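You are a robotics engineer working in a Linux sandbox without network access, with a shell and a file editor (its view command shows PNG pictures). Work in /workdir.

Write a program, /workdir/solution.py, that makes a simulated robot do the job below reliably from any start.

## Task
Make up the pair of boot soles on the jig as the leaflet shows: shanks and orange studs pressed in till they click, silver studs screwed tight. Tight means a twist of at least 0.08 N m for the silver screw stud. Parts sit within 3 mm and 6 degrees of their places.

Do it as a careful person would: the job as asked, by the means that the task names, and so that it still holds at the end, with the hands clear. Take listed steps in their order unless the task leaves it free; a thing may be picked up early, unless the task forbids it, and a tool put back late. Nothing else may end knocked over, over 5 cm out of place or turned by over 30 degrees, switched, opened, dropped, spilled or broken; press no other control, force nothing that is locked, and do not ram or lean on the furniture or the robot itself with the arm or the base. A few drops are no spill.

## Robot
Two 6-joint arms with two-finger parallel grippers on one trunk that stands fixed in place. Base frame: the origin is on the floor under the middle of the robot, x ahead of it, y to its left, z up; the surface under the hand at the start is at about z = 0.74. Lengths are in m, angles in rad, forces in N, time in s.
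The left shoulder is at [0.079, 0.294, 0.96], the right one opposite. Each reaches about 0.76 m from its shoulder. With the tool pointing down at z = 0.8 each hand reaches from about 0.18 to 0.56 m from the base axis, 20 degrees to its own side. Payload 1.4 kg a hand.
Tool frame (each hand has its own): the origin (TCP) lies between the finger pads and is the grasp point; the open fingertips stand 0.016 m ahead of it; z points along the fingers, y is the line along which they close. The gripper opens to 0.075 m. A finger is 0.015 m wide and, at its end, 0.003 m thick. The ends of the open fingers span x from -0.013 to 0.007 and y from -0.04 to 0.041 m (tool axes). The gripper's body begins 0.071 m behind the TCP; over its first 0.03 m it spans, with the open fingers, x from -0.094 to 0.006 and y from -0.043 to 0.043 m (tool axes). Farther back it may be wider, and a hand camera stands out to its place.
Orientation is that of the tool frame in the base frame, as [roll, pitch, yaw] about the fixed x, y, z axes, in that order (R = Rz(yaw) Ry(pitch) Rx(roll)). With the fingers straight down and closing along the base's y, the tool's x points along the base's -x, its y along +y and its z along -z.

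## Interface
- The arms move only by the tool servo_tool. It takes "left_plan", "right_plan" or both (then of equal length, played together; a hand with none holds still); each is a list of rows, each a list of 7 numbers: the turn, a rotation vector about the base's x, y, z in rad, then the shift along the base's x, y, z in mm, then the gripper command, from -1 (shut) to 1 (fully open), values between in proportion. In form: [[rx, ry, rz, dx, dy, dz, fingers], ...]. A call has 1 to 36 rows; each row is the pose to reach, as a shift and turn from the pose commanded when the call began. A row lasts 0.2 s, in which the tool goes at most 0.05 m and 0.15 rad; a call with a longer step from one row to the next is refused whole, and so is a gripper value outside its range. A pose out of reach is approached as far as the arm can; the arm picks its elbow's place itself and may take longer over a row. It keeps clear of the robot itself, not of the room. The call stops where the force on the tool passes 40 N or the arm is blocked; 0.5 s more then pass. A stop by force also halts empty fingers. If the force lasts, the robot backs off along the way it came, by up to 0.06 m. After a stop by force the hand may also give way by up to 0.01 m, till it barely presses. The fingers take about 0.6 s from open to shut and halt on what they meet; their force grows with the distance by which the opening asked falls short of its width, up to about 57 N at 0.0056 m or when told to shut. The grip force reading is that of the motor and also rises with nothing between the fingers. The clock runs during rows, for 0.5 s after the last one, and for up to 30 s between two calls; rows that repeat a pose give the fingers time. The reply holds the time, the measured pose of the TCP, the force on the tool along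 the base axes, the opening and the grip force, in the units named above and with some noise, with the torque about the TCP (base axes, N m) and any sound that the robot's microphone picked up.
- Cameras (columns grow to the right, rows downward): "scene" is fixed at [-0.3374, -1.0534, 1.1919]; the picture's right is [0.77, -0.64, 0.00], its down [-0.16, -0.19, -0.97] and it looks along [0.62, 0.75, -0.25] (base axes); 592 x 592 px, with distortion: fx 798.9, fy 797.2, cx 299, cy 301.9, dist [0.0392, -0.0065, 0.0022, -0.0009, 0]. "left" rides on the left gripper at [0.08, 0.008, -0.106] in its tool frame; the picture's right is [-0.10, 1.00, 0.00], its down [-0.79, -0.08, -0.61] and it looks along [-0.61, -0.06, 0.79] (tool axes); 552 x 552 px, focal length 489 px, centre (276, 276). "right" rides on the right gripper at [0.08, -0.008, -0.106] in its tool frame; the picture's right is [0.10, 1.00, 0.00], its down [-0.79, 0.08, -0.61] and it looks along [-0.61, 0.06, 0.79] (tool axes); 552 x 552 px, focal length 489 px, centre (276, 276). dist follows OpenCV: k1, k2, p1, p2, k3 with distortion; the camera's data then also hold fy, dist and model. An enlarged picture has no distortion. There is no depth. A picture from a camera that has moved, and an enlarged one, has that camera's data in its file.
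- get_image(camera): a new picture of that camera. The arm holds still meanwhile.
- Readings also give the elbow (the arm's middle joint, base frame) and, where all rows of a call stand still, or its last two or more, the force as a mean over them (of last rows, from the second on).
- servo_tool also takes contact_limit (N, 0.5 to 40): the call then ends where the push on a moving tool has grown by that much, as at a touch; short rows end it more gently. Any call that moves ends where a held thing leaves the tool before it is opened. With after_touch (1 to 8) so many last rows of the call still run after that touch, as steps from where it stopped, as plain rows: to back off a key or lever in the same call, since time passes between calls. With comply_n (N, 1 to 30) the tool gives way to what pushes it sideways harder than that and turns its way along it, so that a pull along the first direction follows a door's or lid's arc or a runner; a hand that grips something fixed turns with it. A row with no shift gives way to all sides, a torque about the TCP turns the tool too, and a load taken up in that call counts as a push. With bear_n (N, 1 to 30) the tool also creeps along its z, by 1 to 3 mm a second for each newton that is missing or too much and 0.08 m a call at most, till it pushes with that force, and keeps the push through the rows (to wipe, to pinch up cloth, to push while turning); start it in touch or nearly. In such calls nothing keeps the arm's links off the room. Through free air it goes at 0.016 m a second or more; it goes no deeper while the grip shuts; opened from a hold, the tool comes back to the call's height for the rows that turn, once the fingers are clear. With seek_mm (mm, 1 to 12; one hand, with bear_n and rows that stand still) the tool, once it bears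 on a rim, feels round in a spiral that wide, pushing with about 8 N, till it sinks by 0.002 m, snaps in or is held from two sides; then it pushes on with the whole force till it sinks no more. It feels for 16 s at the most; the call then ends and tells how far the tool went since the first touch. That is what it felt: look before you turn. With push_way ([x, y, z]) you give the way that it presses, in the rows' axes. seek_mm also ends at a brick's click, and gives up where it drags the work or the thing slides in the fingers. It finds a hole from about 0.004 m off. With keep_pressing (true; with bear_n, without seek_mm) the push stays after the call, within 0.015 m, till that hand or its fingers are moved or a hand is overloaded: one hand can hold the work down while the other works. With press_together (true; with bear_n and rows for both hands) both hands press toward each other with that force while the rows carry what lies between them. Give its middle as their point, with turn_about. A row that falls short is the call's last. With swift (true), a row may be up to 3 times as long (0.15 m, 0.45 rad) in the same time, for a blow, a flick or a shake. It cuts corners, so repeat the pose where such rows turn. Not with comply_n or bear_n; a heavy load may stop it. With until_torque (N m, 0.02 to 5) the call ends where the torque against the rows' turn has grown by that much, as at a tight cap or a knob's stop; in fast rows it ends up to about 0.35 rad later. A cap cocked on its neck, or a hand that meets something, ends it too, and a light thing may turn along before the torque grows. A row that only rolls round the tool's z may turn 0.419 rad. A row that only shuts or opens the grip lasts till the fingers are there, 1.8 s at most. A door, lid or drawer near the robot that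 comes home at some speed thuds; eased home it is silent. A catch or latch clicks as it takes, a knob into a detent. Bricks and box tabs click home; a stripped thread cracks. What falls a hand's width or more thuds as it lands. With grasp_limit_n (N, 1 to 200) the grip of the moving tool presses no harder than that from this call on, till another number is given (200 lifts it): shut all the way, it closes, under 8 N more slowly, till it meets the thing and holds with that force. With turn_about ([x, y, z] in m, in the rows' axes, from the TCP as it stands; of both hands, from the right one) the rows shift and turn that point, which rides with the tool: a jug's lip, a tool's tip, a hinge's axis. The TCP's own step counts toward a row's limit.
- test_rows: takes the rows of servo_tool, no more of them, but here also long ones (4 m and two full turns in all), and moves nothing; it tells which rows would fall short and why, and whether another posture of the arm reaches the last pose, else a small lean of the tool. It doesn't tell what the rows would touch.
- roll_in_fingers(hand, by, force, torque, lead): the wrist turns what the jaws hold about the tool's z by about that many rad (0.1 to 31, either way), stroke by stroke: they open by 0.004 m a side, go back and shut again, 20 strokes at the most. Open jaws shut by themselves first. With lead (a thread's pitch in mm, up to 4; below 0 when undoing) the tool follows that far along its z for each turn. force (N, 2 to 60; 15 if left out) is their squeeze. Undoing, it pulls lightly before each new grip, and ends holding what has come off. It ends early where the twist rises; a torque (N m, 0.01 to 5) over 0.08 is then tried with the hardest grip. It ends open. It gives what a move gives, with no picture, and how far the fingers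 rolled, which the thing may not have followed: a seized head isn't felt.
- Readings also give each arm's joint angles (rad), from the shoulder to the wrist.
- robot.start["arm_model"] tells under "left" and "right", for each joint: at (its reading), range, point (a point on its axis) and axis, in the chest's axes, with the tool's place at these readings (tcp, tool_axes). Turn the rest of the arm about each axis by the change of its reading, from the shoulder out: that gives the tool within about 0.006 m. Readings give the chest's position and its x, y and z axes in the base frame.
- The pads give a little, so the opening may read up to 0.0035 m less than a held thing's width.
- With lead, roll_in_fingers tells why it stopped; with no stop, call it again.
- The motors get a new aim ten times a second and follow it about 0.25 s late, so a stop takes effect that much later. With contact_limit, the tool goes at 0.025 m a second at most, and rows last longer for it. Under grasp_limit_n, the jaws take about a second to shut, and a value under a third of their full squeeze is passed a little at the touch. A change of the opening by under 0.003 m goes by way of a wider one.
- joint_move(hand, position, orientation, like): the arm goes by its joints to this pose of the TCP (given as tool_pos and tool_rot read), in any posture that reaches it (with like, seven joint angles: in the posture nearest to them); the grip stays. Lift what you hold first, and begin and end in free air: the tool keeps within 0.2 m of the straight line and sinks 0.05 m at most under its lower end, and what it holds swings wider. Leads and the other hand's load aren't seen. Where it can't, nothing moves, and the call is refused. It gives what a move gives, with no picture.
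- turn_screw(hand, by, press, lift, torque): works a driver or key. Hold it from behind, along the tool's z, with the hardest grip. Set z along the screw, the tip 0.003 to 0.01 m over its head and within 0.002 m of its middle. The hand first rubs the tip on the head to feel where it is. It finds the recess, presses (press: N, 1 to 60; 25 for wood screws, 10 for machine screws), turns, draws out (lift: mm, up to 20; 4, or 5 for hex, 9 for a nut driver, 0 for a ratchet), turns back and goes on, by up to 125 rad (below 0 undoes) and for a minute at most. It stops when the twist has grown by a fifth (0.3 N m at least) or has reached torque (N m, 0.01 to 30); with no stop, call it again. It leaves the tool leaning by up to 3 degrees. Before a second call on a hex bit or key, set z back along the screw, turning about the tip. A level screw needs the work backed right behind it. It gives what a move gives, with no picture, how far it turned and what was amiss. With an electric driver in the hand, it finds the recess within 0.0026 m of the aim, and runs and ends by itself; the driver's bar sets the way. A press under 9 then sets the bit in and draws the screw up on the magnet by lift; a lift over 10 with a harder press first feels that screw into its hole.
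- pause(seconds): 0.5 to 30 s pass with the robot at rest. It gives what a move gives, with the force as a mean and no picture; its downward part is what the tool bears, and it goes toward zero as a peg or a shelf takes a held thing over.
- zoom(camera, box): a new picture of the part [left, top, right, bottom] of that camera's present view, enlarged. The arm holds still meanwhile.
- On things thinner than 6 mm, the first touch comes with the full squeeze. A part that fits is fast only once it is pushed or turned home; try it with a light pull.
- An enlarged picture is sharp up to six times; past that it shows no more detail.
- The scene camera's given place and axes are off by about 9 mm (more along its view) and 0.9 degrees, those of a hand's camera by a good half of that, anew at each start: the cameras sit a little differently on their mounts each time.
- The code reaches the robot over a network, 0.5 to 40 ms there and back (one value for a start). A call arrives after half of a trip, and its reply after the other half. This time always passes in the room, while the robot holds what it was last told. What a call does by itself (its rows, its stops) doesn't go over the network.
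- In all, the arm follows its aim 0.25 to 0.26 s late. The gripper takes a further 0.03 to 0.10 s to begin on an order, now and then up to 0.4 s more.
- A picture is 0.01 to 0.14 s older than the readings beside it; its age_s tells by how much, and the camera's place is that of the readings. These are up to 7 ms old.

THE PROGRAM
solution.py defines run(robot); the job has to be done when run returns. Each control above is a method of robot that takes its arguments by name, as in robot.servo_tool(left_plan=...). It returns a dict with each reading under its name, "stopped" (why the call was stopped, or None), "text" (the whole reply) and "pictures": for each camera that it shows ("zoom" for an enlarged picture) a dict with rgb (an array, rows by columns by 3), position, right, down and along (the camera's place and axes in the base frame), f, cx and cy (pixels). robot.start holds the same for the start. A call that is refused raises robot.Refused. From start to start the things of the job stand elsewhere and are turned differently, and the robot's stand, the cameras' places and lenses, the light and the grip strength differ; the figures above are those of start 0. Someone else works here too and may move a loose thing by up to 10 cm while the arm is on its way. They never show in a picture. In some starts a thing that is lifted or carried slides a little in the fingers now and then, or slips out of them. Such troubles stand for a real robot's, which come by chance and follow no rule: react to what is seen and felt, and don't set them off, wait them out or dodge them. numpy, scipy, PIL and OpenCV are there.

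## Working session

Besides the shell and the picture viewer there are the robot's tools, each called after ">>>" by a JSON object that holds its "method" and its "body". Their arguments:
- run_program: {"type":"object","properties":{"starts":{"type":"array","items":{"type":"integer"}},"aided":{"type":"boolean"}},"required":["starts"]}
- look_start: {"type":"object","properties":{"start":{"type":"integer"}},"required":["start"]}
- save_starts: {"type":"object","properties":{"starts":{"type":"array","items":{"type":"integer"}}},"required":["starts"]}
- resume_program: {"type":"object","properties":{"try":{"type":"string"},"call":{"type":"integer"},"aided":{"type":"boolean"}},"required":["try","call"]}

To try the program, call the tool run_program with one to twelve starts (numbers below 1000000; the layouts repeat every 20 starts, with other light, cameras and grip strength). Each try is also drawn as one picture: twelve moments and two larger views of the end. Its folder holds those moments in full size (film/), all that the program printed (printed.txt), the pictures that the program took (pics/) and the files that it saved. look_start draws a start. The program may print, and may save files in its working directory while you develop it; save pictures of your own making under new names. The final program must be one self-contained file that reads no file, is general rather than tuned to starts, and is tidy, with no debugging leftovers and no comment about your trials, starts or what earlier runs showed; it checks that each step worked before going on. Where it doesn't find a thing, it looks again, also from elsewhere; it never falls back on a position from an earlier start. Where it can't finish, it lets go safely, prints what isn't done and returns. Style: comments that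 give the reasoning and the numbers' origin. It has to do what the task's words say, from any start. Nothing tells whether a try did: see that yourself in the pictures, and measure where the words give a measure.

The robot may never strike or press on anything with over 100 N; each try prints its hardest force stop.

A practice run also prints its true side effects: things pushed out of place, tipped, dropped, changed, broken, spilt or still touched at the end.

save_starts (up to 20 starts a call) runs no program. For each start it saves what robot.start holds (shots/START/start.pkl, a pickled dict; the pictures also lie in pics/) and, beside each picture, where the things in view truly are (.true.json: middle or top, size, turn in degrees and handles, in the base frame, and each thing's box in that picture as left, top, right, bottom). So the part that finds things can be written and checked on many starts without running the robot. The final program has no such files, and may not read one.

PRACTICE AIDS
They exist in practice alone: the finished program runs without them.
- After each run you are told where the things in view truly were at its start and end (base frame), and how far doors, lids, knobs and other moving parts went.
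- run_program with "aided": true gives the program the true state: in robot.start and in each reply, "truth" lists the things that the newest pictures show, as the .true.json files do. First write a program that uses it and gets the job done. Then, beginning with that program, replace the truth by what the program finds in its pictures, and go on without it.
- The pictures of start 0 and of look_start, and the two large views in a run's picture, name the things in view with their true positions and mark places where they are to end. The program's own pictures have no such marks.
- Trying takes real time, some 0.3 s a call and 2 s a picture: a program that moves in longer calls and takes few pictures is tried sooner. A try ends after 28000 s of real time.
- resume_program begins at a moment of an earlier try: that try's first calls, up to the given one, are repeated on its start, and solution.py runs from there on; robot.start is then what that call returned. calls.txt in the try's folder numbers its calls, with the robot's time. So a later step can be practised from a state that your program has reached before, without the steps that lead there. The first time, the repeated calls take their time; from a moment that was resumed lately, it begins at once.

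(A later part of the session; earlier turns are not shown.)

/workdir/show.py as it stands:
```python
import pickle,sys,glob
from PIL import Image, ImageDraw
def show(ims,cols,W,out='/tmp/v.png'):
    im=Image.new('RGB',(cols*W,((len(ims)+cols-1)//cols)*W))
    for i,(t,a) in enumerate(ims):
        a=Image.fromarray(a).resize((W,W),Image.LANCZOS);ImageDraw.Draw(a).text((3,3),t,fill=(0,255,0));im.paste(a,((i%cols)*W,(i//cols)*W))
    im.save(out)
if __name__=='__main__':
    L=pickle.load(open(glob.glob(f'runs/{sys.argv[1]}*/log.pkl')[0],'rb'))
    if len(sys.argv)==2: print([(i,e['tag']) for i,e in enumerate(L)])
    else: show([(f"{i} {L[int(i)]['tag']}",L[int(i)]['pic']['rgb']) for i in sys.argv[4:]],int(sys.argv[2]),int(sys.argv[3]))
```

```bash
cd /workdir; d=$(ls -d runs/020_start4*); cut -c1-260 $d/dev.txt | grep -v '^   mount' | sed -n '30,260p'
```

```text
#20 pic 9 right ['search', 'survey'] 2.1s
   fit sight_jig share 1.00 n 137 x [0.2 0.3 4.2 0.5 -1.2 -0.7 0.0] doubt [0.9 0.3 1.3 0.4 0.5 0.1] T [516.2 17.0 754.7] [0.5 -1.2 -0.7]
   fit sight_jig share 0.91 n 273 x [2.0 0.3 -0.7 0.3 -0.2 0.1 -0.0 -0.0] doubt [0.2 0.1 0.2 0.2 0.1 0.1] T [518.2 17.2 753.8] [0.9 -1.4 -0.7]
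#21 t=51.9  right go<look_round<survey  (21, array([104.4, 5.2, -46.7])) -> [514.7 -35.7 854.3] F [-2.6, -2.0, -0.4] M [-0.05, 0.01, 0.0] w 0.0749 0.1   4.1s
#22 pic 10 right ['look_round', 'survey'] 1.8s
   fit look_round share 0.97 n 252 x [1.7 12.1 2.3 0.0 -0.5 -0.2 -0.0 -0.0] doubt [0.1 0.2 0.3 0.1 0.1 0.1] T [520.0 29.4 755.9] [0.9 -1.9 -0.9]
#23 t=56.3  right go<look_round<survey  (18, array([101.4, -0.4, -22.3])) -> [614.7 -36.7 831.6] F [-1.6, -1.7, -0.7] M [0.02, 0.04, 0.05] w 0.0749 0.0   4.0s
#24 pic 11 right ['look_round', 'survey'] 1.2s
   fit look_round share 0.97 n 154 x [3.1 5.9 5.6 0.4 -0.3 -0.4 -0.0 -0.0] doubt [0.3 0.2 0.2 0.1 0.1 0.1] T [521.2 23.3 759.3] [1.3 -1.7 -1.1]
#25 t=60.1  right go<survey<run  (13, array([-79.2, -2.0, -23.6])) -> [535.6 -38.8 808.2] F [-1.3, -0.5, 0.8] M [-0.03, 0.05, 0.02] w 0.0749 0.2   3.6s
#26 pic 12 right ['survey', 'run'] 1.5s
   fit survey share 0.95 n 194 x [1.6 0.1 0.2 -0.1 -0.1 -0.0 -0.0 -0.0] doubt [0.3 0.0 0.1 0.1 0.1 0.1] T [501.8 18.9 751.1] [0.1 -0.1 -0.0]
errors [0.0 0.9 0.6 1.3 -0.6 -0.5 0.1 -0.1 1.2 -0.1 -1.1] mount [86.1 -2.1 -106.8] jig [501.8 18.9 751.1] [0.1 -0.1 -0.0]
CHECKPOINT survey 26
===== 1 right right sole 03:01:32
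#27 t=65.3  right go<take<lay  (22, array([-14.0, -411.1, -9.7])) -> [521.1 -448.1 799.6] F [-2.1, -0.3, 0.5] M [0.01, 0.0, 0.02] w 0.0749 0.1   4.9s
#28 pic 13 right ['take', 'lay'] 1.6s
   fit see share 0.99 n 462 x [0.9 0.1 -0.6 -0.0 0.0 0.0 -0.0 0.4 0.7 -0.4] doubt [0.1 0.0 0.1 0.1 0.0 0.0] T [494.3 -436.2 761.3] [-0.0 0.0 2.2]
#29 t=67.9  right creep<take<lay  (10, array([8.7, 3.4, -20.0])) -> [529.4 -445.3 778.2] F [-1.5, -0.5, 0.3] M [-0.01, 0.02, 0.02] w 0.0749 0.0   2.4s
   CREEP take way [7.2 5.9 -20.0] [-0.1 0.1 -0.1] off [-0.2 -0.7 -1.3] [0.3 0.0 0.2]
#30 pic 14 right ['take', 'lay'] 1.0s
   fit see share 0.97 n 493 x [-0.0 0.3 -0.7 0.0 -0.0 0.1 -0.0 0.3 0.6 -0.4] doubt [0.1 0.0 0.1 0.1 0.0 0.0] T [494.2 -435.9 761.2] [0.0 -0.0 2.3]
#31 t=69.3  right creep<take<lay  (4, array([2.3, 1.9, -3.8])) -> [532.0 -442.9 774.0] F [-1.2, 0.8, -0.3] M [0.0, -0.03, 0.04] w 0.0749 0.0   1.4s
   CREEP take way [1.6 2.5 -3.8] [-0.3 -0.0 -0.2] off [0.1 0.4 -0.5] [-0.2 0.0 -0.1]
#32 t=70.6  right jaws<take<lay  (3, array([0.0, 0.0, 0.0])) -> [534.1 -443.3 775.0] F [1.9, -0.4, 0.4] M [0.05, -0.02, -0.01] w 0.0506 51.4   3.5s
#33 t=75.8  right go<enter<lay  (23, array([6.4, 404.1, 38.2])) -> [533.3 -41.5 804.2] F [-2.6, -1.1, -2.0] M [0.02, 0.07, 0.04] w 0.0506 51.8   9.3s
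#34 pic 15 right ['see_work', 'enter'] 1.5s
   fit see_work share 0.98 n 393 x [0.9 -0.5 0.3 -0.2 -0.1 -0.6 -0.0 0.3 0.0 -0.5] doubt [0.1 0.0 0.1 0.1 0.0 0.0] T [494.3 -43.0 790.1] [-0.6 1.8 -0.6]
   fit see_work share 0.89 n 77 x [0.3 -0.1 0.6 0.0 0.0 -0.0 -0.0 -0.0] doubt [0.4 0.2 0.2 0.2 0.1 0.1] T [502.0 18.9 751.7] [0.1 -0.1 -0.1]
#35 t=77.7  right creep<enter<lay  (6, array([6.9, 6.6, -1.0])) -> [541.1 -35.3 805.0] F [-1.7, 0.1, -1.6] M [0.0, 0.03, -0.03] w 0.0506 52.1   2.4s
   CREEP enter way [9.2 2.5 -1.0] [0.7 -1.9 0.5] off [0.6 -0.8 1.4] [0.0 -0.5 -0.3]
#36 pic 16 right ['see_work', 'enter'] 1.0s
   fit see_work share 0.97 n 386 x [0.1 -0.0 -0.1 -0.0 -0.0 -0.0 -0.0 0.4 0.0 -0.5] doubt [0.1 0.0 0.1 0.1 0.0 0.0] T [502.7 -36.8 789.2] [0.1 -0.6 -0.4]
   fit see_work share 0.87 n 79 x [0.2 -0.2 0.3 -0.0 0.0 -0.1 -0.0 -0.0] doubt [0.4 0.2 0.3 0.1 0.1 0.1] T [501.9 18.8 751.4] [0.0 -0.1 -0.1]
#37 t=79.8  right creep<enter<lay  (7, array([-0.8, 1.8, -11.1])) -> [540.7 -33.7 796.2] F [0.7, 0.0, -1.0] M [-0.01, 0.05, 0.01] w 0.0506 52.4   2.7s
   CREEP enter way [0.2 2.0 -11.1] [-0.0 0.5 0.3] off [0.2 -0.5 2.3] [-0.0 -0.1 0.1]
#38 pic 17 right ['see_work', 'enter'] 1.1s
   fit see_work share 0.97 n 388 x [-0.0 0.0 0.0 0.0 0.0 -0.0 -0.0 0.4 0.0 -0.5] doubt [0.1 0.0 0.1 0.1 0.0 0.0] T [502.2 -35.6 780.7] [0.0 -0.2 -0.0]
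   fit see_work share 0.86 n 57 x [0.2 -0.1 0.4 0.0 0.0 -0.1 -0.0 0.0] doubt [0.4 0.3 0.3 0.2 0.1 0.1] T [502.0 18.9 751.5] [0.1 -0.1 -0.1]
   MISS right sole [[0.0, -0.6, 20.3], [0.1, -0.4, 20.4]] lean [-0.1 -0.1 0.1] held [31.8 1.9 -4.8] tilt 28.2
#39 t=82.0  right creep<enter<lay  (8, array([-0.3, 0.4, -14.3])) -> [540.7 -33.2 785.7] F [-2.5, -1.5, 1.2] M [-0.04, -0.05, -0.03] w 0.0506 52.0   3.0s
   CREEP enter way [-0.1 0.5 -14.3] [0.1 0.1 -0.1] off [0.2 -0.2 3.8] [-0.2 -0.1 0.2]
#40 pic 18 right ['see_work', 'enter'] 1.5s
   fit see_work share 0.95 n 380 x [-0.1 0.0 0.0 0.0 0.0 0.0 -0.0 0.3 0.0 -0.5] doubt [0.1 0.0 0.1 0.1 0.0 0.0] T [502.1 -35.3 770.3] [-0.1 -0.2 0.0]
   fit see_work share 0.84 n 47 x [0.0 -0.3 -0.3 -0.1 0.1 -0.1 -0.0 0.0] doubt [0.4 0.3 0.3 0.2 0.1 0.2] T [501.8 18.7 750.9] [0.0 -0.0 -0.1]
   MISS right sole [[0.4, -0.2, 10.4], [0.5, 0.0, 10.7]] lean [-0.1 -0.1 0.1] held [31.9 1.9 -4.9] tilt 28.2
#41 t=83.3  right creep<slide_in<enter  (3, array([1.1, -0.2, -1.4])) -> [541.1 -33.6 785.7] F [-4.4, -1.7, 1.7] M [0.07, -0.16, -0.12] w 0.0506 51.8   1.6s
   CREEP slide_in way [0.9 -0.7 -1.4] [0.1 0.1 -0.1] off [-0.7 0.1 1.4] [-0.1 -0.1 0.0]
#42 pic 19 right ['see_work', 'slide_in'] 1.1s
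   fit see_work share 0.95 n 378 x [0.0 0.0 -0.0 -0.0 -0.0 0.0 -0.0 0.3 0.0 -0.5] doubt [0.1 0.0 0.1 0.1 0.0 0.0] T [502.5 -35.6 770.2] [-0.0 -0.2 -0.1]
   fit see_work share 0.84 n 47 x [0.2 -0.5 -0.2 -0.0 0.1 -0.1 0.0 0.0] doubt [0.4 0.3 0.3 0.2 0.1 0.2] T [501.9 18.5 751.0] [0.1 -0.1 -0.1]
   MISS right sole [[0.6, -0.5, 10.3], [0.7, -0.3, 10.6]] lean [-0.1 -0.1 0.1] held [31.8 1.9 -4.8] tilt 28.2
#43 t=84.6  right creep<slide_in<enter  (3, array([0.8, -0.0, -1.4])) -> [541.3 -34.0 785.6] F [-1.9, -1.2, 1.4] M [0.01, -0.13, -0.07] w 0.0506 51.6   1.6s
   CREEP slide_in way [0.7 -0.4 -1.4] [0.1 0.1 -0.1] off [-0.7 -0.0 1.3] [-0.1 -0.1 0.0]
#44 pic 20 right ['see_work', 'slide_in'] 1.1s
   fit see_work share 0.95 n 381 x [-0.0 0.0 0.0 0.0 -0.0 0.0 -0.0 0.3 0.0 -0.5] doubt [0.1 0.0 0.1 0.1 0.0 0.0] T [502.7 -36.0 770.1] [-0.0 -0.2 -0.1]
   fit see_work share 0.86 n 48 x [0.2 -0.7 -0.2 -0.0 0.1 -0.1 0.0 0.0] doubt [0.4 0.3 0.3 0.2 0.1 0.2] T [502.0 18.3 750.9] [0.1 -0.1 -0.1]
   MISS right sole [[0.6, -0.7, 10.3], [0.7, -0.6, 10.5]] lean [-0.1 -0.1 0.0] held [31.9 1.9 -4.8] tilt 28.2
#45 t=85.8  right creep<slide_in<enter  (3, array([0.6, 0.1, -1.4])) -> [541.4 -34.2 776.0] F [-0.2, -0.4, 1.1] M [0.05, -0.13, 0.02] w 0.0506 51.6   1.7s
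   CREEP slide_in way [0.6 -0.2 -1.4] [0.1 0.1 -0.0] off [-0.7 -0.1 -8.1] [-0.2 0.4 -0.2]
#46 pic 21 right ['see_work', 'slide_in'] 1.0s
   fit see_work share 0.92 n 369 x [0.0 0.0 0.1 0.1 -0.3 0.0 -0.0 0.3 0.0 -0.5] doubt [0.1 0.0 0.1 0.1 0.0 0.0] T [502.7 -36.2 760.8] [-0.0 0.1 -0.3]
   fit see_work share 0.76 n 35 x [0.1 -0.5 -0.1 0.0 -0.0 -0.0 0.0 0.0] doubt [0.5 0.4 0.3 0.2 0.1 0.2] T [501.9 18.5 750.9] [0.1 -0.2 -0.1]
   MISS right sole [[0.4, -1.1, 1.0], [0.2, -1.5, 0.5]] lean [-0.1 0.2 -0.2] held [31.9 1.9 -4.8] tilt 27.7
#47 t=87.2  right creep<lay<run  (4, array([-0.9, 0.8, -2.9])) -> [541.0 -33.4 775.7] F [-0.4, -0.1, 0.6] M [-0.01, 0.2, -0.08] w 0.0506 51.8   2.0s
   CREEP lay way [-0.4 1.2 -2.9] [0.1 -0.2 0.2] off [0.5 -0.3 2.5] [-0.1 -0.0 -0.1]
#48 t=88.7  right jaws<let_go<lay  (3, array([0.0, 0.0, 0.0])) -> [544.9 -31.3 775.7] F [1.1, 1.1, -0.4] M [-0.07, 0.05, 0.03] w 0.0632 0.0   2.4s
CHECKPOINT right sole 48
===== 2 left left sole 03:02:23
#49 t=94.0  right go<park<use  (23, array([-239.5, -333.9, 161.5])) -> [307.5 -365.0 941.3] F [-0.4, 0.0, 0.5] M [0.01, 0.0, 0.0] w 0.0632 0.2   4.5s
#50 t=97.6  left go<take<lay  (15, array([234.5, -9.8, -149.5])) -> [531.5 353.7 793.4] F [-0.3, -0.8, 1.2] M [-0.02, 0.03, -0.02] w 0.0749 0.1   3.6s
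#51 pic 22 left ['take', 'lay'] 1.2s
   fit see share 0.99 n 403 x [-0.0 0.4 -0.2 0.1 -0.0 0.0 -0.0 0.6 0.6 -0.4] doubt [0.3 0.0 0.2 0.1 0.0 0.0] T [512.1 342.2 761.5] [0.1 -0.0 -2.0]
#52 t=100.2  left creep<take<lay  (10, array([7.0, -5.6, -19.4])) -> [538.7 346.6 774.0] F [-0.4, 1.4, 0.4] M [-0.03, 0.01, -0.02] w 0.0749 0.0   2.3s
   CREEP take way [6.3 -6.4 -19.4] [0.2 0.0 0.0] off [0.1 -1.4 0.2] [-0.3 0.1 -0.1]
#53 pic 23 left ['take', 'lay'] 1.4s
   fit see share 0.95 n 432 x [0.7 -0.1 -0.1 0.1 -0.2 0.1 -0.0 0.5 0.6 -0.6] doubt [0.1 0.0 0.1 0.1 0.0 0.0] T [512.8 341.9 761.4] [0.1 -0.2 -2.0]
#54 t=101.7  left creep<take<lay  (4, array([2.1, -0.1, -5.1])) -> [540.6 347.2 768.7] F [-0.9, -0.2, 0.6] M [-0.02, 0.01, 0.03] w 0.0749 0.0   1.2s
   CREEP take way [2.1 -0.3 -5.1] [0.3 -0.1 0.1] off [-0.1 0.8 -0.2] [0.2 0.3 0.0]
#55 t=103.0  left jaws<take<lay  (3, array([0.0, 0.0, 0.0])) -> [541.5 347.2 768.8] F [-0.8, -0.3, 0.8] M [-0.07, -0.06, -0.04] w 0.0503 52.1   2.2s
#56 t=107.7  left go<enter<lay  (20, array([-2.2, -269.9, 38.6])) -> [532.9 80.5 800.2] F [-1.0, 1.2, -1.6] M [0.03, 0.08, -0.01] w 0.0503 51.7   6.0s
#57 pic 24 left ['see_work', 'enter'] 1.5s
   fit see_work share 0.93 n 326 x [0.6 0.5 -0.1 0.2 -0.2 -0.4 -0.0 0.5 0.0 -0.7] doubt [0.1 0.0 0.1 0.1 0.0 0.0] T [504.6 76.1 791.6] [1.0 1.6 -0.4]
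   fit see_work share 0.97 n 193 x [0.5 0.5 -0.1 0.0 -0.1 0.1 0.0 -0.0 0.4 1.0 -0.3] doubt [0.4 0.2 0.2 0.1 0.1 0.1] T [513.5 12.9 750.9] [0.1 -0.2 0.3]
#58 t=109.6  left creep<enter<lay  (6, array([7.8, -7.3, -3.2])) -> [541.5 73.5 796.4] F [-1.2, 0.9, -0.8] M [-0.01, 0.05, -0.02] w 0.0503 51.8   2.2s
   CREEP enter way [10.1 -3.3 -3.2] [-0.9 -1.9 0.7] off [0.5 0.7 -0.5] [-0.1 -0.2 -0.0]
#59 pic 25 left ['see_work', 'enter'] 1.0s
   fit see_work share 0.92 n 320 x [0.0 -0.0 -0.0 -0.0 0.0 0.0 -0.0 0.5 0.0 -0.8] doubt [0.1 0.0 0.1 0.1 0.0 0.0] T [513.5 68.7 786.9] [-0.0 -0.4 0.2]
   fit see_work share 0.96 n 198 x [0.5 0.3 0.2 0.0 -0.1 0.1 0.0 -0.0 0.4 0.9 -0.3] doubt [0.4 0.2 0.2 0.1 0.1 0.1] T [513.5 12.8 751.2] [0.0 -0.2 0.2]
#60 t=111.6  left creep<enter<lay  (7, array([-0.2, -1.9, -8.8])) -> [540.8 70.7 788.7] F [-1.3, 0.1, -0.2] M [-0.01, 0.1, 0.0] w 0.0503 52.0   2.9s
   CREEP enter way [0.6 -1.8 -8.8] [0.0 0.2 -0.0] off [-0.1 -0.9 1.1] [0.1 -0.2 0.0]
#61 pic 26 left ['see_work', 'enter'] 1.0s
   fit see_work share 0.95 n 332 x [0.1 0.0 -0.0 0.0 -0.0 0.0 -0.0 0.5 0.0 -0.6] doubt [0.1 0.0 0.1 0.1 0.0 0.0] T [512.9 66.0 779.1] [0.2 -0.4 0.2]
   fit see_work share 0.94 n 164 x [0.3 0.3 0.2 0.1 -0.0 -0.0 0.0 -0.0 0.3 0.9 -0.2] doubt [0.4 0.2 0.2 0.1 0.1 0.1] T [513.3 12.8 751.2] [0.1 -0.2 0.1]
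   MISS left sole [[0.1, -0.8, 18.9], [0.0, -0.6, 19.3]] lean [0.1 -0.2 0.1] held [30.7 -1.3 -4.3] tilt 28.2
#62 t=113.9  left creep<enter<lay  (8, array([0.3, 0.8, -13.0])) -> [541.1 71.2 776.9] F [0.3, 0.0, -1.3] M [0.03, 0.07, -0.01] w 0.0503 52.0   3.0s
   CREEP enter way [-0.1 0.8 -13.0] [-0.1 0.2 -0.1] off [0.1 -0.1 1.2] [0.1 -0.2 0.1]
#63 pic 27 left ['see_work', 'enter'] 1.5s
   fit see_work share 0.94 n 327 x [-0.1 0.0 0.1 0.0 0.1 0.0 -0.0 0.4 0.0 -0.7] doubt [0.1 0.0 0.1 0.1 0.0 0.0] T [513.2 66.6 767.5] [0.2 -0.4 0.3]
   fit see_work share 0.87 n 128 x [0.5 0.8 0.2 0.0 -0.0 0.0 0.0 -0.0 0.2 1.0 -0.2] doubt [0.4 0.3 0.2 0.2 0.1 0.1] T [513.5 13.2 751.2] [0.1 -0.2 0.2]
   MISS left sole [[0.1, -0.6, 7.2], [0.1, -0.5, 7.5]] lean [0.1 -0.1 0.1] held [30.8 -1.3 -4.5] tilt 28.2
#64 t=115.8  left creep<lay<run  (6, array([0.2, 0.6, -9.3])) -> [541.1 72.0 769.7] F [-1.4, 1.7, 0.4] M [0.05, 0.04, 0.02] w 0.0503 51.5   2.4s
   CREEP lay way [-0.1 0.7 -9.3] [-0.1 0.1 -0.1] off [-0.3 0.1 2.2] [-0.0 0.0 0.1]
#65 t=117.1  left jaws<let_go<lay  (3, array([0.0, 0.0, 0.0])) -> [541.3 71.9 769.8] F [-0.9, 0.2, 0.2] M [0.07, 0.11, 0.0] w 0.0637 0.1   1.2s
CHECKPOINT left sole 65
===== 3 right clamp bar 03:03:04
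#66 t=122.3  left go<park<use  (23, array([-249.4, 293.2, 169.6])) -> [297.5 363.7 942.3] F [-0.1, 0.7, -0.3] M [0.02, 0.02, 0.0] w 0.0637 0.2   4.4s
#67 t=125.4  right go<search<locate  (12, array([138.7, 53.1, -40.4])) -> [445.8 -311.5 902.3] F [-0.3, -0.2, 0.3] M [-0.03, 0.02, 0.04] w 0.0751 0.0   3.1s
#68 pic 28 right ['search', 'locate'] 1.1s
   fit find share 1.00 n 203 x [0.5 -0.2 -0.1 -0.0 -0.0 0.3 -0.8 0.4] doubt [0.2 0.5 0.4 0.1 0.1 0.2] T [649.0 -315.6 752.4] [-0.0 -0.0 90.3]
   fit find share 1.00 n 77 x [-0.1 -0.8 -0.1 -0.0 0.0 0.4 -0.6] doubt [0.2 0.5 0.5 0.1 0.1 0.6] T [589.1 -305.6 752.4] [-0.0 -0.0 90.4]
   fit find share 1.00 n 36 x [1.5 -0.2 0.0 -0.0 -0.0 0.2 -0.3] doubt [0.3 0.2 0.5 0.1 0.1 4.9] T [493.8 -331.0 752.5] [-0.0 -0.0 0.2]
   fit find share 1.00 n 36 x [1.5 0.3 0.0 -0.0 -0.0 0.2 -0.2] doubt [0.3 0.2 0.5 0.1 0.1 4.9] T [493.6 -281.0 752.5] [-0.0 -0.0 0.2]
   fit find share 1.00 n 33 x [1.6 -0.1 0.0 -0.0 -0.0 0.0 -0.4] doubt [0.4 0.2 0.5 0.1 0.1 4.9] T [538.8 -330.8 752.5] [-0.0 -0.0 0.0]
   fit find share 1.00 n 33 x [1.6 0.3 0.0 0.0 -0.0 -0.2 -0.3] doubt [0.4 0.2 0.5 0.1 0.1 4.9] T [538.6 -280.9 752.5] [0.0 -0.0 -0.2]
   fit find share 0.84 n 101 x [-0.3 0.3 0.0 -0.0 0.0 -10.1 -0.1 0.1 0.0 0.2] doubt [0.2 0.1 0.5 0.1 0.1 1.6] T [448.4 -331.1 752.5] [-0.0 0.0 1.9]
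   fit find share 0.82 n 97 x [0.2 0.3 0.1 0.0 0.0 -4.2 0.0 0.2 0.1 0.1] doubt [0.2 0.1 0.5 0.1 0.1 1.6] T [448.2 -281.1 752.6] [0.0 0.0 1.8]
#69 t=132.9  right go<take<lay  (18, array([201.2, -8.1, -102.5])) -> [648.7 -319.6 799.3] F [-3.2, -0.1, -0.1] M [0.0, 0.02, 0.04] w 0.0579 0.0   5.8s
#70 pic 29 right ['take', 'lay'] 1.5s
   fit see share 0.96 n 288 x [-0.6 2.2 -0.1 0.0 -0.2 -0.5 -0.6 0.3] doubt [0.2 0.3 0.2 0.3 0.1 0.2] T [651.3 -315.0 752.3] [-0.1 -0.2 -90.1]
#71 t=135.6  right creep<take<lay  (10, array([6.3, 7.2, -19.8])) -> [655.7 -311.2 779.8] F [-2.0, -0.6, 0.2] M [0.03, -0.05, 0.04] w 0.0579 0.1   2.0s
   CREEP take way [6.0 7.4 -19.8] [-0.1 0.3 -0.6] off [0.8 1.0 0.3] [0.2 -0.3 -0.1]
#72 pic 30 right ['take', 'lay'] 1.0s
   fit see share 0.89 n 238 x [0.5 1.3 -0.5 0.0 -0.1 0.2 -0.3 0.4] doubt [0.3 0.3 0.2 0.3 0.1 0.2] T [652.5 -315.4 751.9] [-0.0 -0.1 -89.9]
#73 t=137.2  right creep<take<lay  (5, array([1.9, 0.0, -5.7])) -> [657.3 -311.0 774.6] F [-3.1, 0.1, -0.1] M [0.01, -0.03, 0.01] w 0.0579 0.1   1.7s
   CREEP take way [2.0 0.0 -5.7] [-0.2 0.3 0.3] off [-0.3 0.1 0.5] [-0.2 -0.2 -0.4]
#74 t=138.7  right jaws<take<lay  (3, array([0.0, 0.0, 0.0])) -> [657.8 -311.6 774.9] F [-3.7, -0.1, 0.8] M [-0.02, -0.03, -0.04] w 0.0173 52.2   2.7s
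#75 t=146.6  right go<enter<lay  (36, array([-146.8, 323.3, 40.0])) -> [504.7 6.2 804.1] F [-1.0, 0.2, 0.1] M [-0.02, 0.08, 0.01] w 0.0172 51.8   10.2s
#76 t=147.5  right go<enter<lay  (2, array([0.0, 0.0, 0.0])) -> [505.1 6.3 804.6] F [-0.9, -1.1, -1.3] M [0.02, -0.01, 0.06] w 0.0172 52.0   1.9s
#77 pic 31 right ['see_work', 'enter'] 1.1s
   fit see_work share 0.56 n 105 x [4.0 0.1 -0.4 0.4 2.1 -0.0 -1.5 -0.1] doubt [0.8 0.1 0.3 0.6 0.1 0.1] T [496.7 11.2 780.2] [-1.6 3.5 89.6]
   fit see_work share 0.92 n 409 x [-0.1 0.5 0.4 -0.1 0.1 0.3 -0.0 0.1 1.2 0.3 0.0 0.3 0.0 -0.7] doubt [0.1 0.1 0.1 0.0 0.0 0.0] T [501.7 19.2 751.5] [0.0 -0.0 0.2]
#78 t=149.2  right creep<enter<lay  (5, array([4.4, 5.4, -1.7])) -> [510.2 13.0 801.3] F [0.8, -0.4, -1.0] M [-0.04, -0.03, -0.01] w 0.0172 52.2   2.4s
   CREEP enter way [6.7 1.9 -1.7] [3.3 -1.3 0.6] off [1.2 0.7 -2.0] [-0.2 -0.2 -0.1]
#79 pic 32 right ['see_work', 'enter'] 1.1s
   fit see_work share 0.82 n 154 x [4.2 0.0 -1.4 -0.2 -0.6 -0.3 -0.5 -0.1] doubt [0.6 0.1 0.2 0.5 0.1 0.1] T [502.1 23.1 775.6] [0.0 -0.7 89.8]
   fit see_work share 0.92 n 398 x [1.4 -1.8 0.1 0.0 -0.0 -0.3 -0.0 0.1 1.1 0.4 0.0 0.3 0.0 -0.6] doubt [0.1 0.1 0.1 0.0 0.0 0.1] T [503.1 17.6 751.6] [0.1 -0.0 -0.0]
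#80 t=151.1  right creep<enter<lay  (6, array([1.1, -5.3, -5.9])) -> [510.5 9.4 800.9] F [-5.9, -1.8, 1.2] M [-0.1, -0.06, -0.04] w 0.0172 51.9   3.0s
   CREEP enter way [-2.1 -5.0 -5.9] [-0.4 0.4 0.1] off [0.4 2.0 5.6] [0.5 0.0 -0.0]
#81 pic 33 right ['see_work', 'enter'] 1.0s
   fit see_work share 0.90 n 169 x [1.7 -0.1 -0.6 -0.2 -0.2 -0.1 0.2 -0.1] doubt [0.5 0.1 0.2 0.5 0.1 0.1] T [502.3 21.3 774.8] [0.5 -0.8 89.9]
   fit see_work share 0.91 n 399 x [0.2 -0.7 -0.4 -0.0 0.1 0.1 -0.0 0.1 1.2 0.5 0.0 0.3 0.0 -0.7] doubt [0.1 0.1 0.1 0.0 0.0 0.1] T [503.3 16.8 751.3] [0.1 0.0 0.0]
   MISS clamp bar [[1.7, 4.3, 13.7], [1.9, 4.1, 15.2]] lean [0.8 -0.2 -0.2] held [1.6 0.1 27.0] tilt 39.5
#82 t=152.6  right creep<slide_in<enter  (4, array([1.1, -4.2, -1.3])) -> [511.2 7.3 795.6] F [-1.6, -1.7, -1.6] M [0.02, -0.01, 0.02] w 0.0172 52.0   2.5s
   CREEP slide_in way [-1.5 -4.0 -1.3] [-0.8 0.2 0.2] off [0.9 1.9 -3.9] [0.3 0.3 0.0]
#83 pic 34 right ['see_work', 'slide_in'] 1.1s
   fit see_work share 0.90 n 169 x [0.2 -0.1 -0.1 -0.1 -0.0 -0.0 0.5 -0.2] doubt [0.5 0.1 0.2 0.5 0.1 0.1] T [502.8 19.2 769.4] [0.4 -0.1 90.0]
   fit see_work share 0.91 n 414 x [-0.2 0.6 0.2 -0.0 -0.0 -0.1 -0.0 0.1 1.1 0.4 0.0 0.3 0.8 -0.7] doubt [0.1 0.1 0.1 0.0 0.0 0.1] T [503.1 17.5 751.5] [0.0 -0.0 -0.0]
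   MISS clamp bar [[0.9, 1.5, 8.6], [0.8, 1.6, 9.2]] lean [0.3 0.2 0.0] held [1.5 0.0 27.2] tilt 39.0
#84 t=154.5  right creep<lay<run  (6, array([0.1, -1.6, -10.8])) -> [511.2 6.9 789.3] F [-0.5, 0.2, -1.2] M [0.01, 0.01, -0.04] w 0.0172 52.1   3.0s
   CREEP lay way [-0.8 -1.4 -10.8] [-0.3 -0.2 -0.0] off [0.5 1.0 4.5] [0.4 -0.1 0.3]
#85 t=155.8  right jaws<let_go<lay  (3, array([0.0, 0.0, 0.0])) -> [512.7 7.2 789.7] F [-1.6, 0.4, -0.5] M [-0.02, 0.07, -0.02] w 0.0302 0.0   2.9s
CHECKPOINT clamp bar 85
===== 4 right shank 03:04:02
#86 t=164.0  right go<take<press_in  (36, array([65.3, -310.7, 34.5])) -> [581.8 -301.6 827.8] F [-10.3, -1.4, -0.7] M [0.07, -0.08, 0.03] w 0.0251 0.2   6.2s
#87 t=166.1  right go<take<press_in  (8, array([9.4, -4.8, -29.8])) -> [589.9 -309.5 797.5] F [-2.5, -0.8, 0.4] M [0.04, 0.04, -0.02] w 0.0251 0.0   2.3s
#88 pic 35 right ['take', 'press_in'] 1.2s
   fit see share 0.96 n 134 x [-0.4 2.1 -0.3 0.0 0.1 -0.1 -0.9] doubt [0.5 0.1 0.4 0.3 0.2 0.2] T [591.1 -305.2 752.1] [0.1 0.1 -89.7]
#89 t=168.7  right creep<take<press_in  (10, array([7.6, 6.4, -18.6])) -> [599.4 -303.3 779.2] F [-6.4, -1.3, -0.2] M [0.01, -0.01, 0.0] w 0.0251 0.1   2.1s
   CREEP take way [7.5 6.5 -18.6] [-0.2 -0.0 -0.0] off [2.0 -0.3 0.3] [0.3 -0.3 -0.0]
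#90 pic 36 right ['take', 'press_in'] 1.0s
   fit see share 0.88 n 113 x [-0.0 -0.5 -0.4 -0.1 0.2 -0.3 0.3] doubt [0.6 0.1 0.4 0.3 0.3 0.2] T [590.7 -305.2 752.1] [0.1 0.2 -90.0]
#91 t=170.1  right creep<take<press_in  (4, array([-0.9, 1.9, -5.3])) -> [598.8 -301.6 775.6] F [-2.3, -0.5, 1.6] M [0.0, -0.03, -0.01] w 0.0251 0.1   1.3s
   CREEP take way [-0.9 1.9 -5.3] [-0.3 0.3 -0.3] off [0.3 -0.3 1.8] [-0.3 -0.1 -0.1]
#92 t=171.4  right jaws<take<press_in  (3, array([0.0, 0.0, 0.0])) -> [598.8 -301.8 775.3] F [-1.5, -0.6, -0.7] M [0.02, -0.06, 0.02] w 0.0128 51.8   2.1s
#93 t=177.5  right go<enter<press_in  (27, array([-44.0, 255.3, 33.0])) -> [552.3 -46.9 805.8] F [-0.4, -0.2, 0.1] M [-0.03, 0.03, 0.03] w 0.0128 51.8   8.5s
#94 pic 37 right ['see_work', 'enter'] 1.4s
   fit see_work share 0.96 n 68 x [-0.0 -0.3 -0.1 0.8 0.7 -1.0 -0.4 0.3 0.0] doubt [1.0 0.1 0.6 1.1 0.4 0.4] T [548.0 -49.9 779.5] [0.8 0.7 -1.1]
   fit see_work share 0.97 n 241 x [-0.4 0.4 0.2 -0.0 0.1 -0.0 -0.0 0.4 0.4 -0.4] doubt [0.4 0.1 0.3 0.1 0.1 0.1] T [501.4 19.3 751.3] [0.1 -0.0 -0.0]
#95 t=179.6  right creep<enter<press_in  (7, array([1.6, 7.6, -12.3])) -> [555.3 -38.8 796.8] F [-1.2, 0.4, -0.2] M [-0.01, 0.02, 0.0] w 0.0128 51.8   2.8s
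   CREEP enter way [4.9 6.0 -12.3] [-0.7 -0.7 1.0] off [1.4 -0.5 3.1] [0.5 -0.2 -0.2]
#96 t=180.7  right press<enter<press_in  (3, array([-5.1, -2.7, -8.0])) -> [553.7 -40.1 793.1] F [0.6, 0.3, 2.4] M [-0.03, 0.07, -0.06] w 0.0128 52.5   2.4s
#97 pic 38 right ['see_work', 'enter'] 1.1s
   fit see_work share 0.90 n 66 x [0.0 -0.0 0.0 0.1 -0.0 0.0 -0.5 0.4 0.0] doubt [1.0 0.1 0.6 1.1 0.4 0.4] T [549.7 -43.6 766.8] [0.3 0.1 -0.1]
   fit see_work share 0.87 n 180 x [0.3 -0.2 -0.2 0.0 0.0 -0.0 -0.0 0.4 0.5 -0.5] doubt [0.4 0.1 0.3 0.1 0.1 0.0] T [501.7 19.1 751.2] [0.1 0.0 -0.1]
   MISS shank [[-4.4, -4.0, 6.8], [-4.4, -4.0, 6.7]] lean [0.2 0.1 -0.0] held [5.5 -0.3 21.6] tilt 26.2
   MISS shank [[-4.8, -3.8, 7.1], [-4.8, -3.8, 7.0]] lean [0.2 0.1 -0.0] held [5.8 -0.3 21.1] tilt 26.2
#98 t=182.4  right creep<slide_in<enter  (5, array([2.4, 5.7, -1.5])) -> [555.0 -37.2 792.9] F [-2.0, -2.6, 2.4] M [-0.01, 0.06, 0.03] w 0.0128 51.7   4.3s
   CREEP slide_in way [4.8 3.9 -1.5] [-0.2 -0.1 0.0] off [-2.3 -2.1 1.3] [-0.4 -0.0 -0.0]
#99 pic 39 right ['see_work', 'slide_in'] 1.0s
   fit see_work share 0.96 n 68 x [-0.0 -0.0 0.0 -0.2 0.2 0.1 -0.5 0.5 0.0] doubt [0.9 0.2 0.6 1.1 0.4 0.4] T [550.6 -41.0 766.9] [-0.5 0.2 0.1]
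   fit see_work share 0.89 n 191 x [-0.5 0.6 -0.3 -0.0 -0.1 -0.0 -0.0 0.4 0.7 -0.5] doubt [0.4 0.0 0.2 0.1 0.1 0.0] T [501.2 19.7 750.7] [0.1 -0.1 -0.1]
   MISS shank [[-2.2, -3.0, 7.3], [-2.2, -3.0, 7.0]] lean [-0.6 0.3 0.1] held [5.8 -0.3 21.1] tilt 26.2
#100 t=183.9  right creep<slide_in<enter  (4, array([0.4, 3.5, -1.7])) -> [556.1 -34.6 792.9] F [-1.2, -2.0, 2.9] M [-0.06, 0.11, 0.02] w 0.0128 52.0   3.9s
   CREEP slide_in way [2.0 2.9 -1.7] [0.6 -0.3 -0.1] off [0.2 -1.1 1.6] [-0.2 -0.0 0.0]
#101 pic 40 right ['see_work', 'slide_in'] 1.1s
   fit see_work share 0.96 n 68 x [-0.0 0.0 -0.0 -0.1 0.0 0.0 -0.5 0.5 0.0] doubt [0.9 0.2 0.6 1.1 0.4 0.4] T [551.8 -38.4 766.8] [-0.2 -0.1 -0.0]
   fit see_work share 0.88 n 192 x [-0.2 0.5 -0.0 0.1 0.1 0.0 -0.0 0.4 0.7 -0.6] doubt [0.4 0.0 0.2 0.1 0.1 0.0] T [501.0 20.2 750.8] [0.2 -0.0 -0.1]
   MISS shank [[0.1, -1.7, 7.1], [0.1, -1.7, 7.2]] lean [-0.4 -0.1 0.0] held [5.8 -0.3 21.1] tilt 26.6
#102 t=185.2  right creep<slide_in<enter  (3, array([-0.9, 1.3, -1.7])) -> [555.5 -33.0 789.6] F [-1.0, -2.0, 1.1] M [-0.02, 0.06, 0.04] w 0.0128 51.7   3.0s
   CREEP slide_in way [-0.2 1.6 -1.7] [0.4 0.1 -0.0] off [0.4 0.1 -1.6] [-0.1 0.2 -0.2]
#103 pic 41 right ['see_work', 'slide_in'] 1.0s
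   fit see_work share 0.88 n 63 x [0.3 0.0 -0.2 0.3 0.0 0.1 -0.4 -0.1 0.0] doubt [1.0 0.2 0.6 1.1 0.4 0.4] T [551.5 -36.7 763.3] [0.3 0.2 -0.1]
   fit see_work share 0.85 n 167 x [0.1 -0.1 0.2 -0.0 0.1 -0.0 -0.0 0.5 0.8 -0.5] doubt [0.5 0.0 0.2 0.1 0.1 0.0] T [501.0 20.1 751.0] [0.1 0.0 -0.1]
   MISS shank [[0.3, 0.2, 3.7], [0.3, 0.2, 3.7]] lean [0.2 0.1 -0.1] held [5.8 -0.3 21.0] tilt 26.4
#104 t=186.9  right press<press_in<run  (5, array([-14.1, -7.5, -20.9])) -> [555.6 -33.0 785.2] F [1.6, 0.5, 5.5] M [-0.12, 0.28, -0.02] w 0.0128 51.9  {'heard': 'snap'} 6.3s
   TEXT ['heard: snap']
#105 t=188.4  right press<press_in<run  (5, array([14.1, 7.5, 20.9])) -> [555.8 -33.3 786.3] F [-2.9, -2.3, 1.0] M [0.02, -0.02, -0.02] w 0.0128 51.8   6.1s
#106 t=189.8  right jaws<let_go<press_in  (3, array([0.0, 0.0, 0.0])) -> [555.6 -32.4 786.1] F [-1.4, -2.1, 0.6] M [-0.04, -0.04, -0.03] w 0.0255 0.0   2.4s
CHECKPOINT shank 106
===== 5 left shank 03:05:05
#107 t=195.2  right go<park<use  (24, array([-243.8, -333.5, 159.4])) -> [307.6 -365.2 941.7] F [-0.3, 0.1, 0.8] M [0.01, 0.02, 0.0] w 0.0255 0.0   4.9s
#108 t=198.5  left go<search<locate  (13, array([157.0, -145.8, -41.4])) -> [455.2 219.3 902.6] F [-1.1, -0.4, 0.2] M [0.0, 0.01, -0.01] w 0.0749 0.1   3.4s
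#109 pic 42 left ['search', 'locate'] 1.8s
   fit find share 1.00 n 77 x [-0.3 -0.7 -0.0 0.0 -0.0 -0.1 -0.8] doubt [0.2 0.5 0.5 0.1 0.1 0.6] T [608.0 212.4 752.5] [0.0 0.0 89.9]
   fit find share 1.00 n 36 x [1.5 0.1 0.0 0.0 -0.0 -0.2 -0.3] doubt [0.3 0.2 0.5 0.1 0.1 4.9] T [512.7 237.3 752.5] [0.0 -0.0 -0.2]
   fit find share 1.00 n 36 x [1.6 -0.4 0.0 0.0 -0.0 -0.2 -0.3] doubt [0.3 0.2 0.5 0.1 0.1 4.9] T [512.7 187.2 752.5] [0.0 -0.0 -0.2]
   fit find share 1.00 n 33 x [1.7 0.1 0.0 0.0 -0.0 0.6 -0.4] doubt [0.4 0.2 0.5 0.1 0.1 4.8] T [557.7 237.3 752.5] [0.0 -0.0 0.6]
   fit find share 1.00 n 33 x [1.7 -0.3 0.0 0.0 -0.0 0.2 -0.4] doubt [0.4 0.2 0.5 0.1 0.1 4.9] T [557.7 187.1 752.5] [0.0 -0.0 0.2]
   fit find share 0.80 n 99 x [0.0 0.4 0.1 0.0 -0.0 4.6 -0.0 0.3 0.0 0.2] doubt [0.2 0.2 0.5 0.1 0.1 1.6] T [467.0 237.3 752.6] [0.0 -0.0 58.6]
   fit find share 0.69 n 85 x [-0.2 0.5 -0.0 -0.0 0.0 -5.6 -0.2 0.0 0.0 0.1] doubt [0.2 0.1 0.5 0.1 0.1 1.7] T [466.9 187.5 752.5] [-0.0 0.0 0.4]
   fit find share 0.36 n 29 x [-3.7 5.7 -0.1 -0.0 -0.0 -0.0 -0.0 0.0 0.0 0.0] doubt [0.4 0.7 0.5 0.1 0.1 4.3] T [619.8 -2.5 752.4] [-0.0 -0.0 30.0]
#110 t=204.8  left go<take<press_in  (23, array([143.7, 9.9, -106.6])) -> [599.4 229.0 796.6] F [-0.9, 0.3, -0.5] M [0.01, 0.01, -0.03] w 0.0255 0.1   5.3s
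#111 pic 43 left ['take', 'press_in'] 1.4s
   fit see share 1.00 n 119 x [2.4 2.6 -0.2 -0.1 0.4 0.1 0.3] doubt [0.6 0.1 0.4 0.3 0.2 0.2] T [610.6 210.0 752.3] [0.2 0.4 -89.9]
#112 t=207.6  left creep<take<press_in  (11, array([6.6, -11.1, -21.1])) -> [605.4 217.1 773.4] F [-9.4, 1.5, 0.9] M [-0.01, -0.02, -0.02] w 0.0255 0.1   2.3s
   CREEP take way [8.0 -10.1 -21.1] [-0.2 0.1 -0.0] off [-0.3 -0.8 -2.1] [0.1 0.2 -0.1]
#113 pic 44 left ['take', 'press_in'] 1.1s
   fit see share 0.99 n 125 x [-0.0 -0.3 -0.5 0.0 0.4 -0.0 0.5] doubt [0.6 0.1 0.4 0.3 0.2 0.2] T [610.3 210.0 752.0] [0.4 0.3 -89.9]
#114 t=209.0  left creep<take<press_in  (4, array([1.4, -0.9, -3.2])) -> [608.9 214.9 771.0] F [-1.8, 0.1, 0.7] M [-0.01, 0.01, -0.02] w 0.0255 0.1   1.8s
   CREEP take way [1.5 -0.7 -3.2] [-0.1 -0.2 0.1] off [2.3 -0.9 0.8] [-0.1 -0.2 -0.1]
#115 t=210.3  left jaws<take<press_in  (3, array([0.0, 0.0, 0.0])) -> [607.7 214.9 771.3] F [-2.2, 1.2, 0.5] M [0.02, -0.02, -0.01] w 0.0132 52.6   3.8s
#116 t=216.6  left go<enter<press_in  (28, array([-53.0, -135.6, 31.4])) -> [551.4 80.1 800.5] F [-0.7, 1.4, 0.6] M [-0.01, 0.06, -0.03] w 0.0131 52.0   8.2s
#117 pic 45 left ['see_work', 'enter'] 1.0s
   fit see_work share 0.96 n 72 x [-0.0 -0.5 0.6 1.9 0.2 0.2 -0.2 0.5 0.0] doubt [1.0 0.2 0.6 0.9 0.3 0.4] T [556.4 80.1 780.5] [1.8 0.6 0.3]
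   fit see_work share 0.93 n 215 x [-0.6 0.0 0.2 0.1 -0.0 0.0 -0.0 0.7 0.7 -0.4] doubt [0.4 0.1 0.3 0.1 0.1 0.1] T [512.4 12.5 751.1] [0.1 -0.2 0.2]
#118 t=218.7  left creep<enter<press_in  (7, array([3.5, -5.2, -12.9])) -> [558.0 74.3 788.4] F [-1.1, 0.9, 0.2] M [0.02, -0.02, -0.03] w 0.0131 52.2   2.0s
   CREEP enter way [5.3 -3.3 -12.9] [-1.6 -0.8 -0.1] off [3.0 0.9 0.9] [0.4 -0.6 0.1]
#119 t=219.8  left press<enter<press_in  (3, array([-5.0, 1.8, -7.5])) -> [556.8 74.5 786.4] F [-0.1, -0.8, 2.8] M [0.04, 0.07, 0.0] w 0.0131 52.2   2.5s
#120 pic 46 left ['see_work', 'enter'] 1.1s
   fit see_work share 0.91 n 68 x [-0.2 -0.0 0.2 0.8 -0.1 -0.3 -0.4 0.5 0.0] doubt [1.0 0.2 0.6 0.9 0.3 0.4] T [562.4 74.2 766.6] [1.3 -0.8 0.0]
```

```bash
cd /workdir; cat dev/t31.py; python3 dev/t31.py 2>&1 | head -150; cat dev/lib.py | head -60
```

```text
exec(open('dev/lib.py').read())
np.set_printoptions(formatter={'float':lambda x:'%6.1f'%x})
D=pickle.load(open(glob.glob(f'runs/{sys.argv[1]}*/exp.pkl')[0],'rb'))[1:]
J=Joints(shot(4)['arm_model']['left'],pose(shot(4)['chest position'],squared(np.transpose(shot(4)['chest axes']))))
ref=D[0]
for d in D:
    R=rot(UP*np.arctan2(d['read'][1,3]-.294,d['read'][0,3]-.079))
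    hid=''
    if 'jig' in d:
        true=ref['jig']@inv(d['jig'])@d['read'];hid=gap(d['read'],true)[:3]@R*1e3
    if d['tag']=='A': print('A dc',(d['c']-ref['c'])*1e3,'dq',(d['q']-ref['q'])*1e3,'e',(d['c']-d['q'])*1e3,'hid',hid)
    else: print('%-5s'%d['tag'],'e',(d['c']-d['q'])*1e3,'tool',gap(J.place(d['c']),d['read'])[:3]@R*1e3,'hid',hid)
print()
for d in D:
    if d['tag']=='A': g=gap(J.place(d['c']),d['read']);print('cmd',(J.place(d['c'])[:3,3]-J.place(ref['c'])[:3,3])*1e3,'err',g[:3]*1e3,g[3:]*1e3)
Traceback (most recent call last):
  File "/workdir/dev/t31.py", line 3, in <module>
    D=pickle.load(open(glob.glob(f'runs/{sys.argv[1]}*/exp.pkl')[0],'rb'))[1:]
                                         ~~~~~~~~^^^
IndexError: list index out of range
import glob,pickle,sys,json
sys.path.append('/workdir')
for _f in sorted(glob.glob('/workdir/src/[a-y]_*.py')): exec(compile(open(_f).read(),_f,'exec'))
from show import show
np.set_printoptions(precision=3,suppress=True,linewidth=200)
def log(n): return pickle.load(open(glob.glob(f'/workdir/runs/{n}*/log.pkl')[0],'rb'))
def shot(s): return pickle.load(open(f'/workdir/shots/{s}/start.pkl','rb'))
def camT(p):
    u,_,vt=np.linalg.svd(np.array([p['right'],p['down'],p['along']]).T);return pose(p['position'],u@vt)
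def rd(r,h): return pose(r[h+'_tool_pos'],Rotation.from_euler('xyz',r[h+'_tool_rot']).as_matrix())
def overlay(fit,A=None):
    v=fit.view
    if A is None: A=v.rgb.copy();A[v.hidden>0]=A[v.hidden>0]*0.7+np.array([0,40,0])
    for m,P,uv,n,_ in fit.laid():
        off,ok=m.trace(v,uv,n,2)
        for u,o,k in zip(uv,off,ok): cv2.circle(A,(int(u[0]),int(u[1])),0,(0,255,0) if k and abs(o)<1.2 else (255,0,255),2)
    return A
def lv(run,n):
    d=pickle.load(open(glob.glob(f'/workdir/runs/{run}*/v%03d.pkl'%n)[0],'rb'));v=View(d['pic'],d['camera']);hide_gripper(v,d['T'],d['opening']);v.d=d;return v
def mmdeg(g): return np.r_[g[:3]*1e3,g[3:6]/DEG,g[6:]]
def tile(ims,cols,W=None,out='/tmp/v.png'):
    ims=[cv2.resize(a,(W,W),interpolation=cv2.INTER_CUBIC) if W else a for a in ims];ims+=[ims[0]*0]*(-len(ims)%cols)
    cv2.imwrite(out,np.vstack([np.hstack(ims[i:i+cols]) for i in range(0,len(ims),cols)])[...,::-1])
def closeup(fit,half=50,k=5,P=None):
    v=fit.view;c=v.project(fit.T,np.zeros((1,3)) if P is None else P)[0];x,y=int(c[0])-half,int(c[1])-half
    A=cv2.warpAffine(v.rgb,np.array([[k,0,-x*k+(k-1)/2],[0,k,-y*k+(k-1)/2]],float),(2*half*k,)*2,flags=cv2.INTER_CUBIC)
    for m,P,uv,n,_ in fit.laid():
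        off,ok=m.trace(v,uv,n,2)
        for u,o,kk in zip(uv,off,ok): cv2.circle(A,(int((u[0]-x)*k),int((u[1]-y)*k)),1,(0,255,0) if kk and abs(o)<1.2 else (255,0,255),-1)
    return A
```

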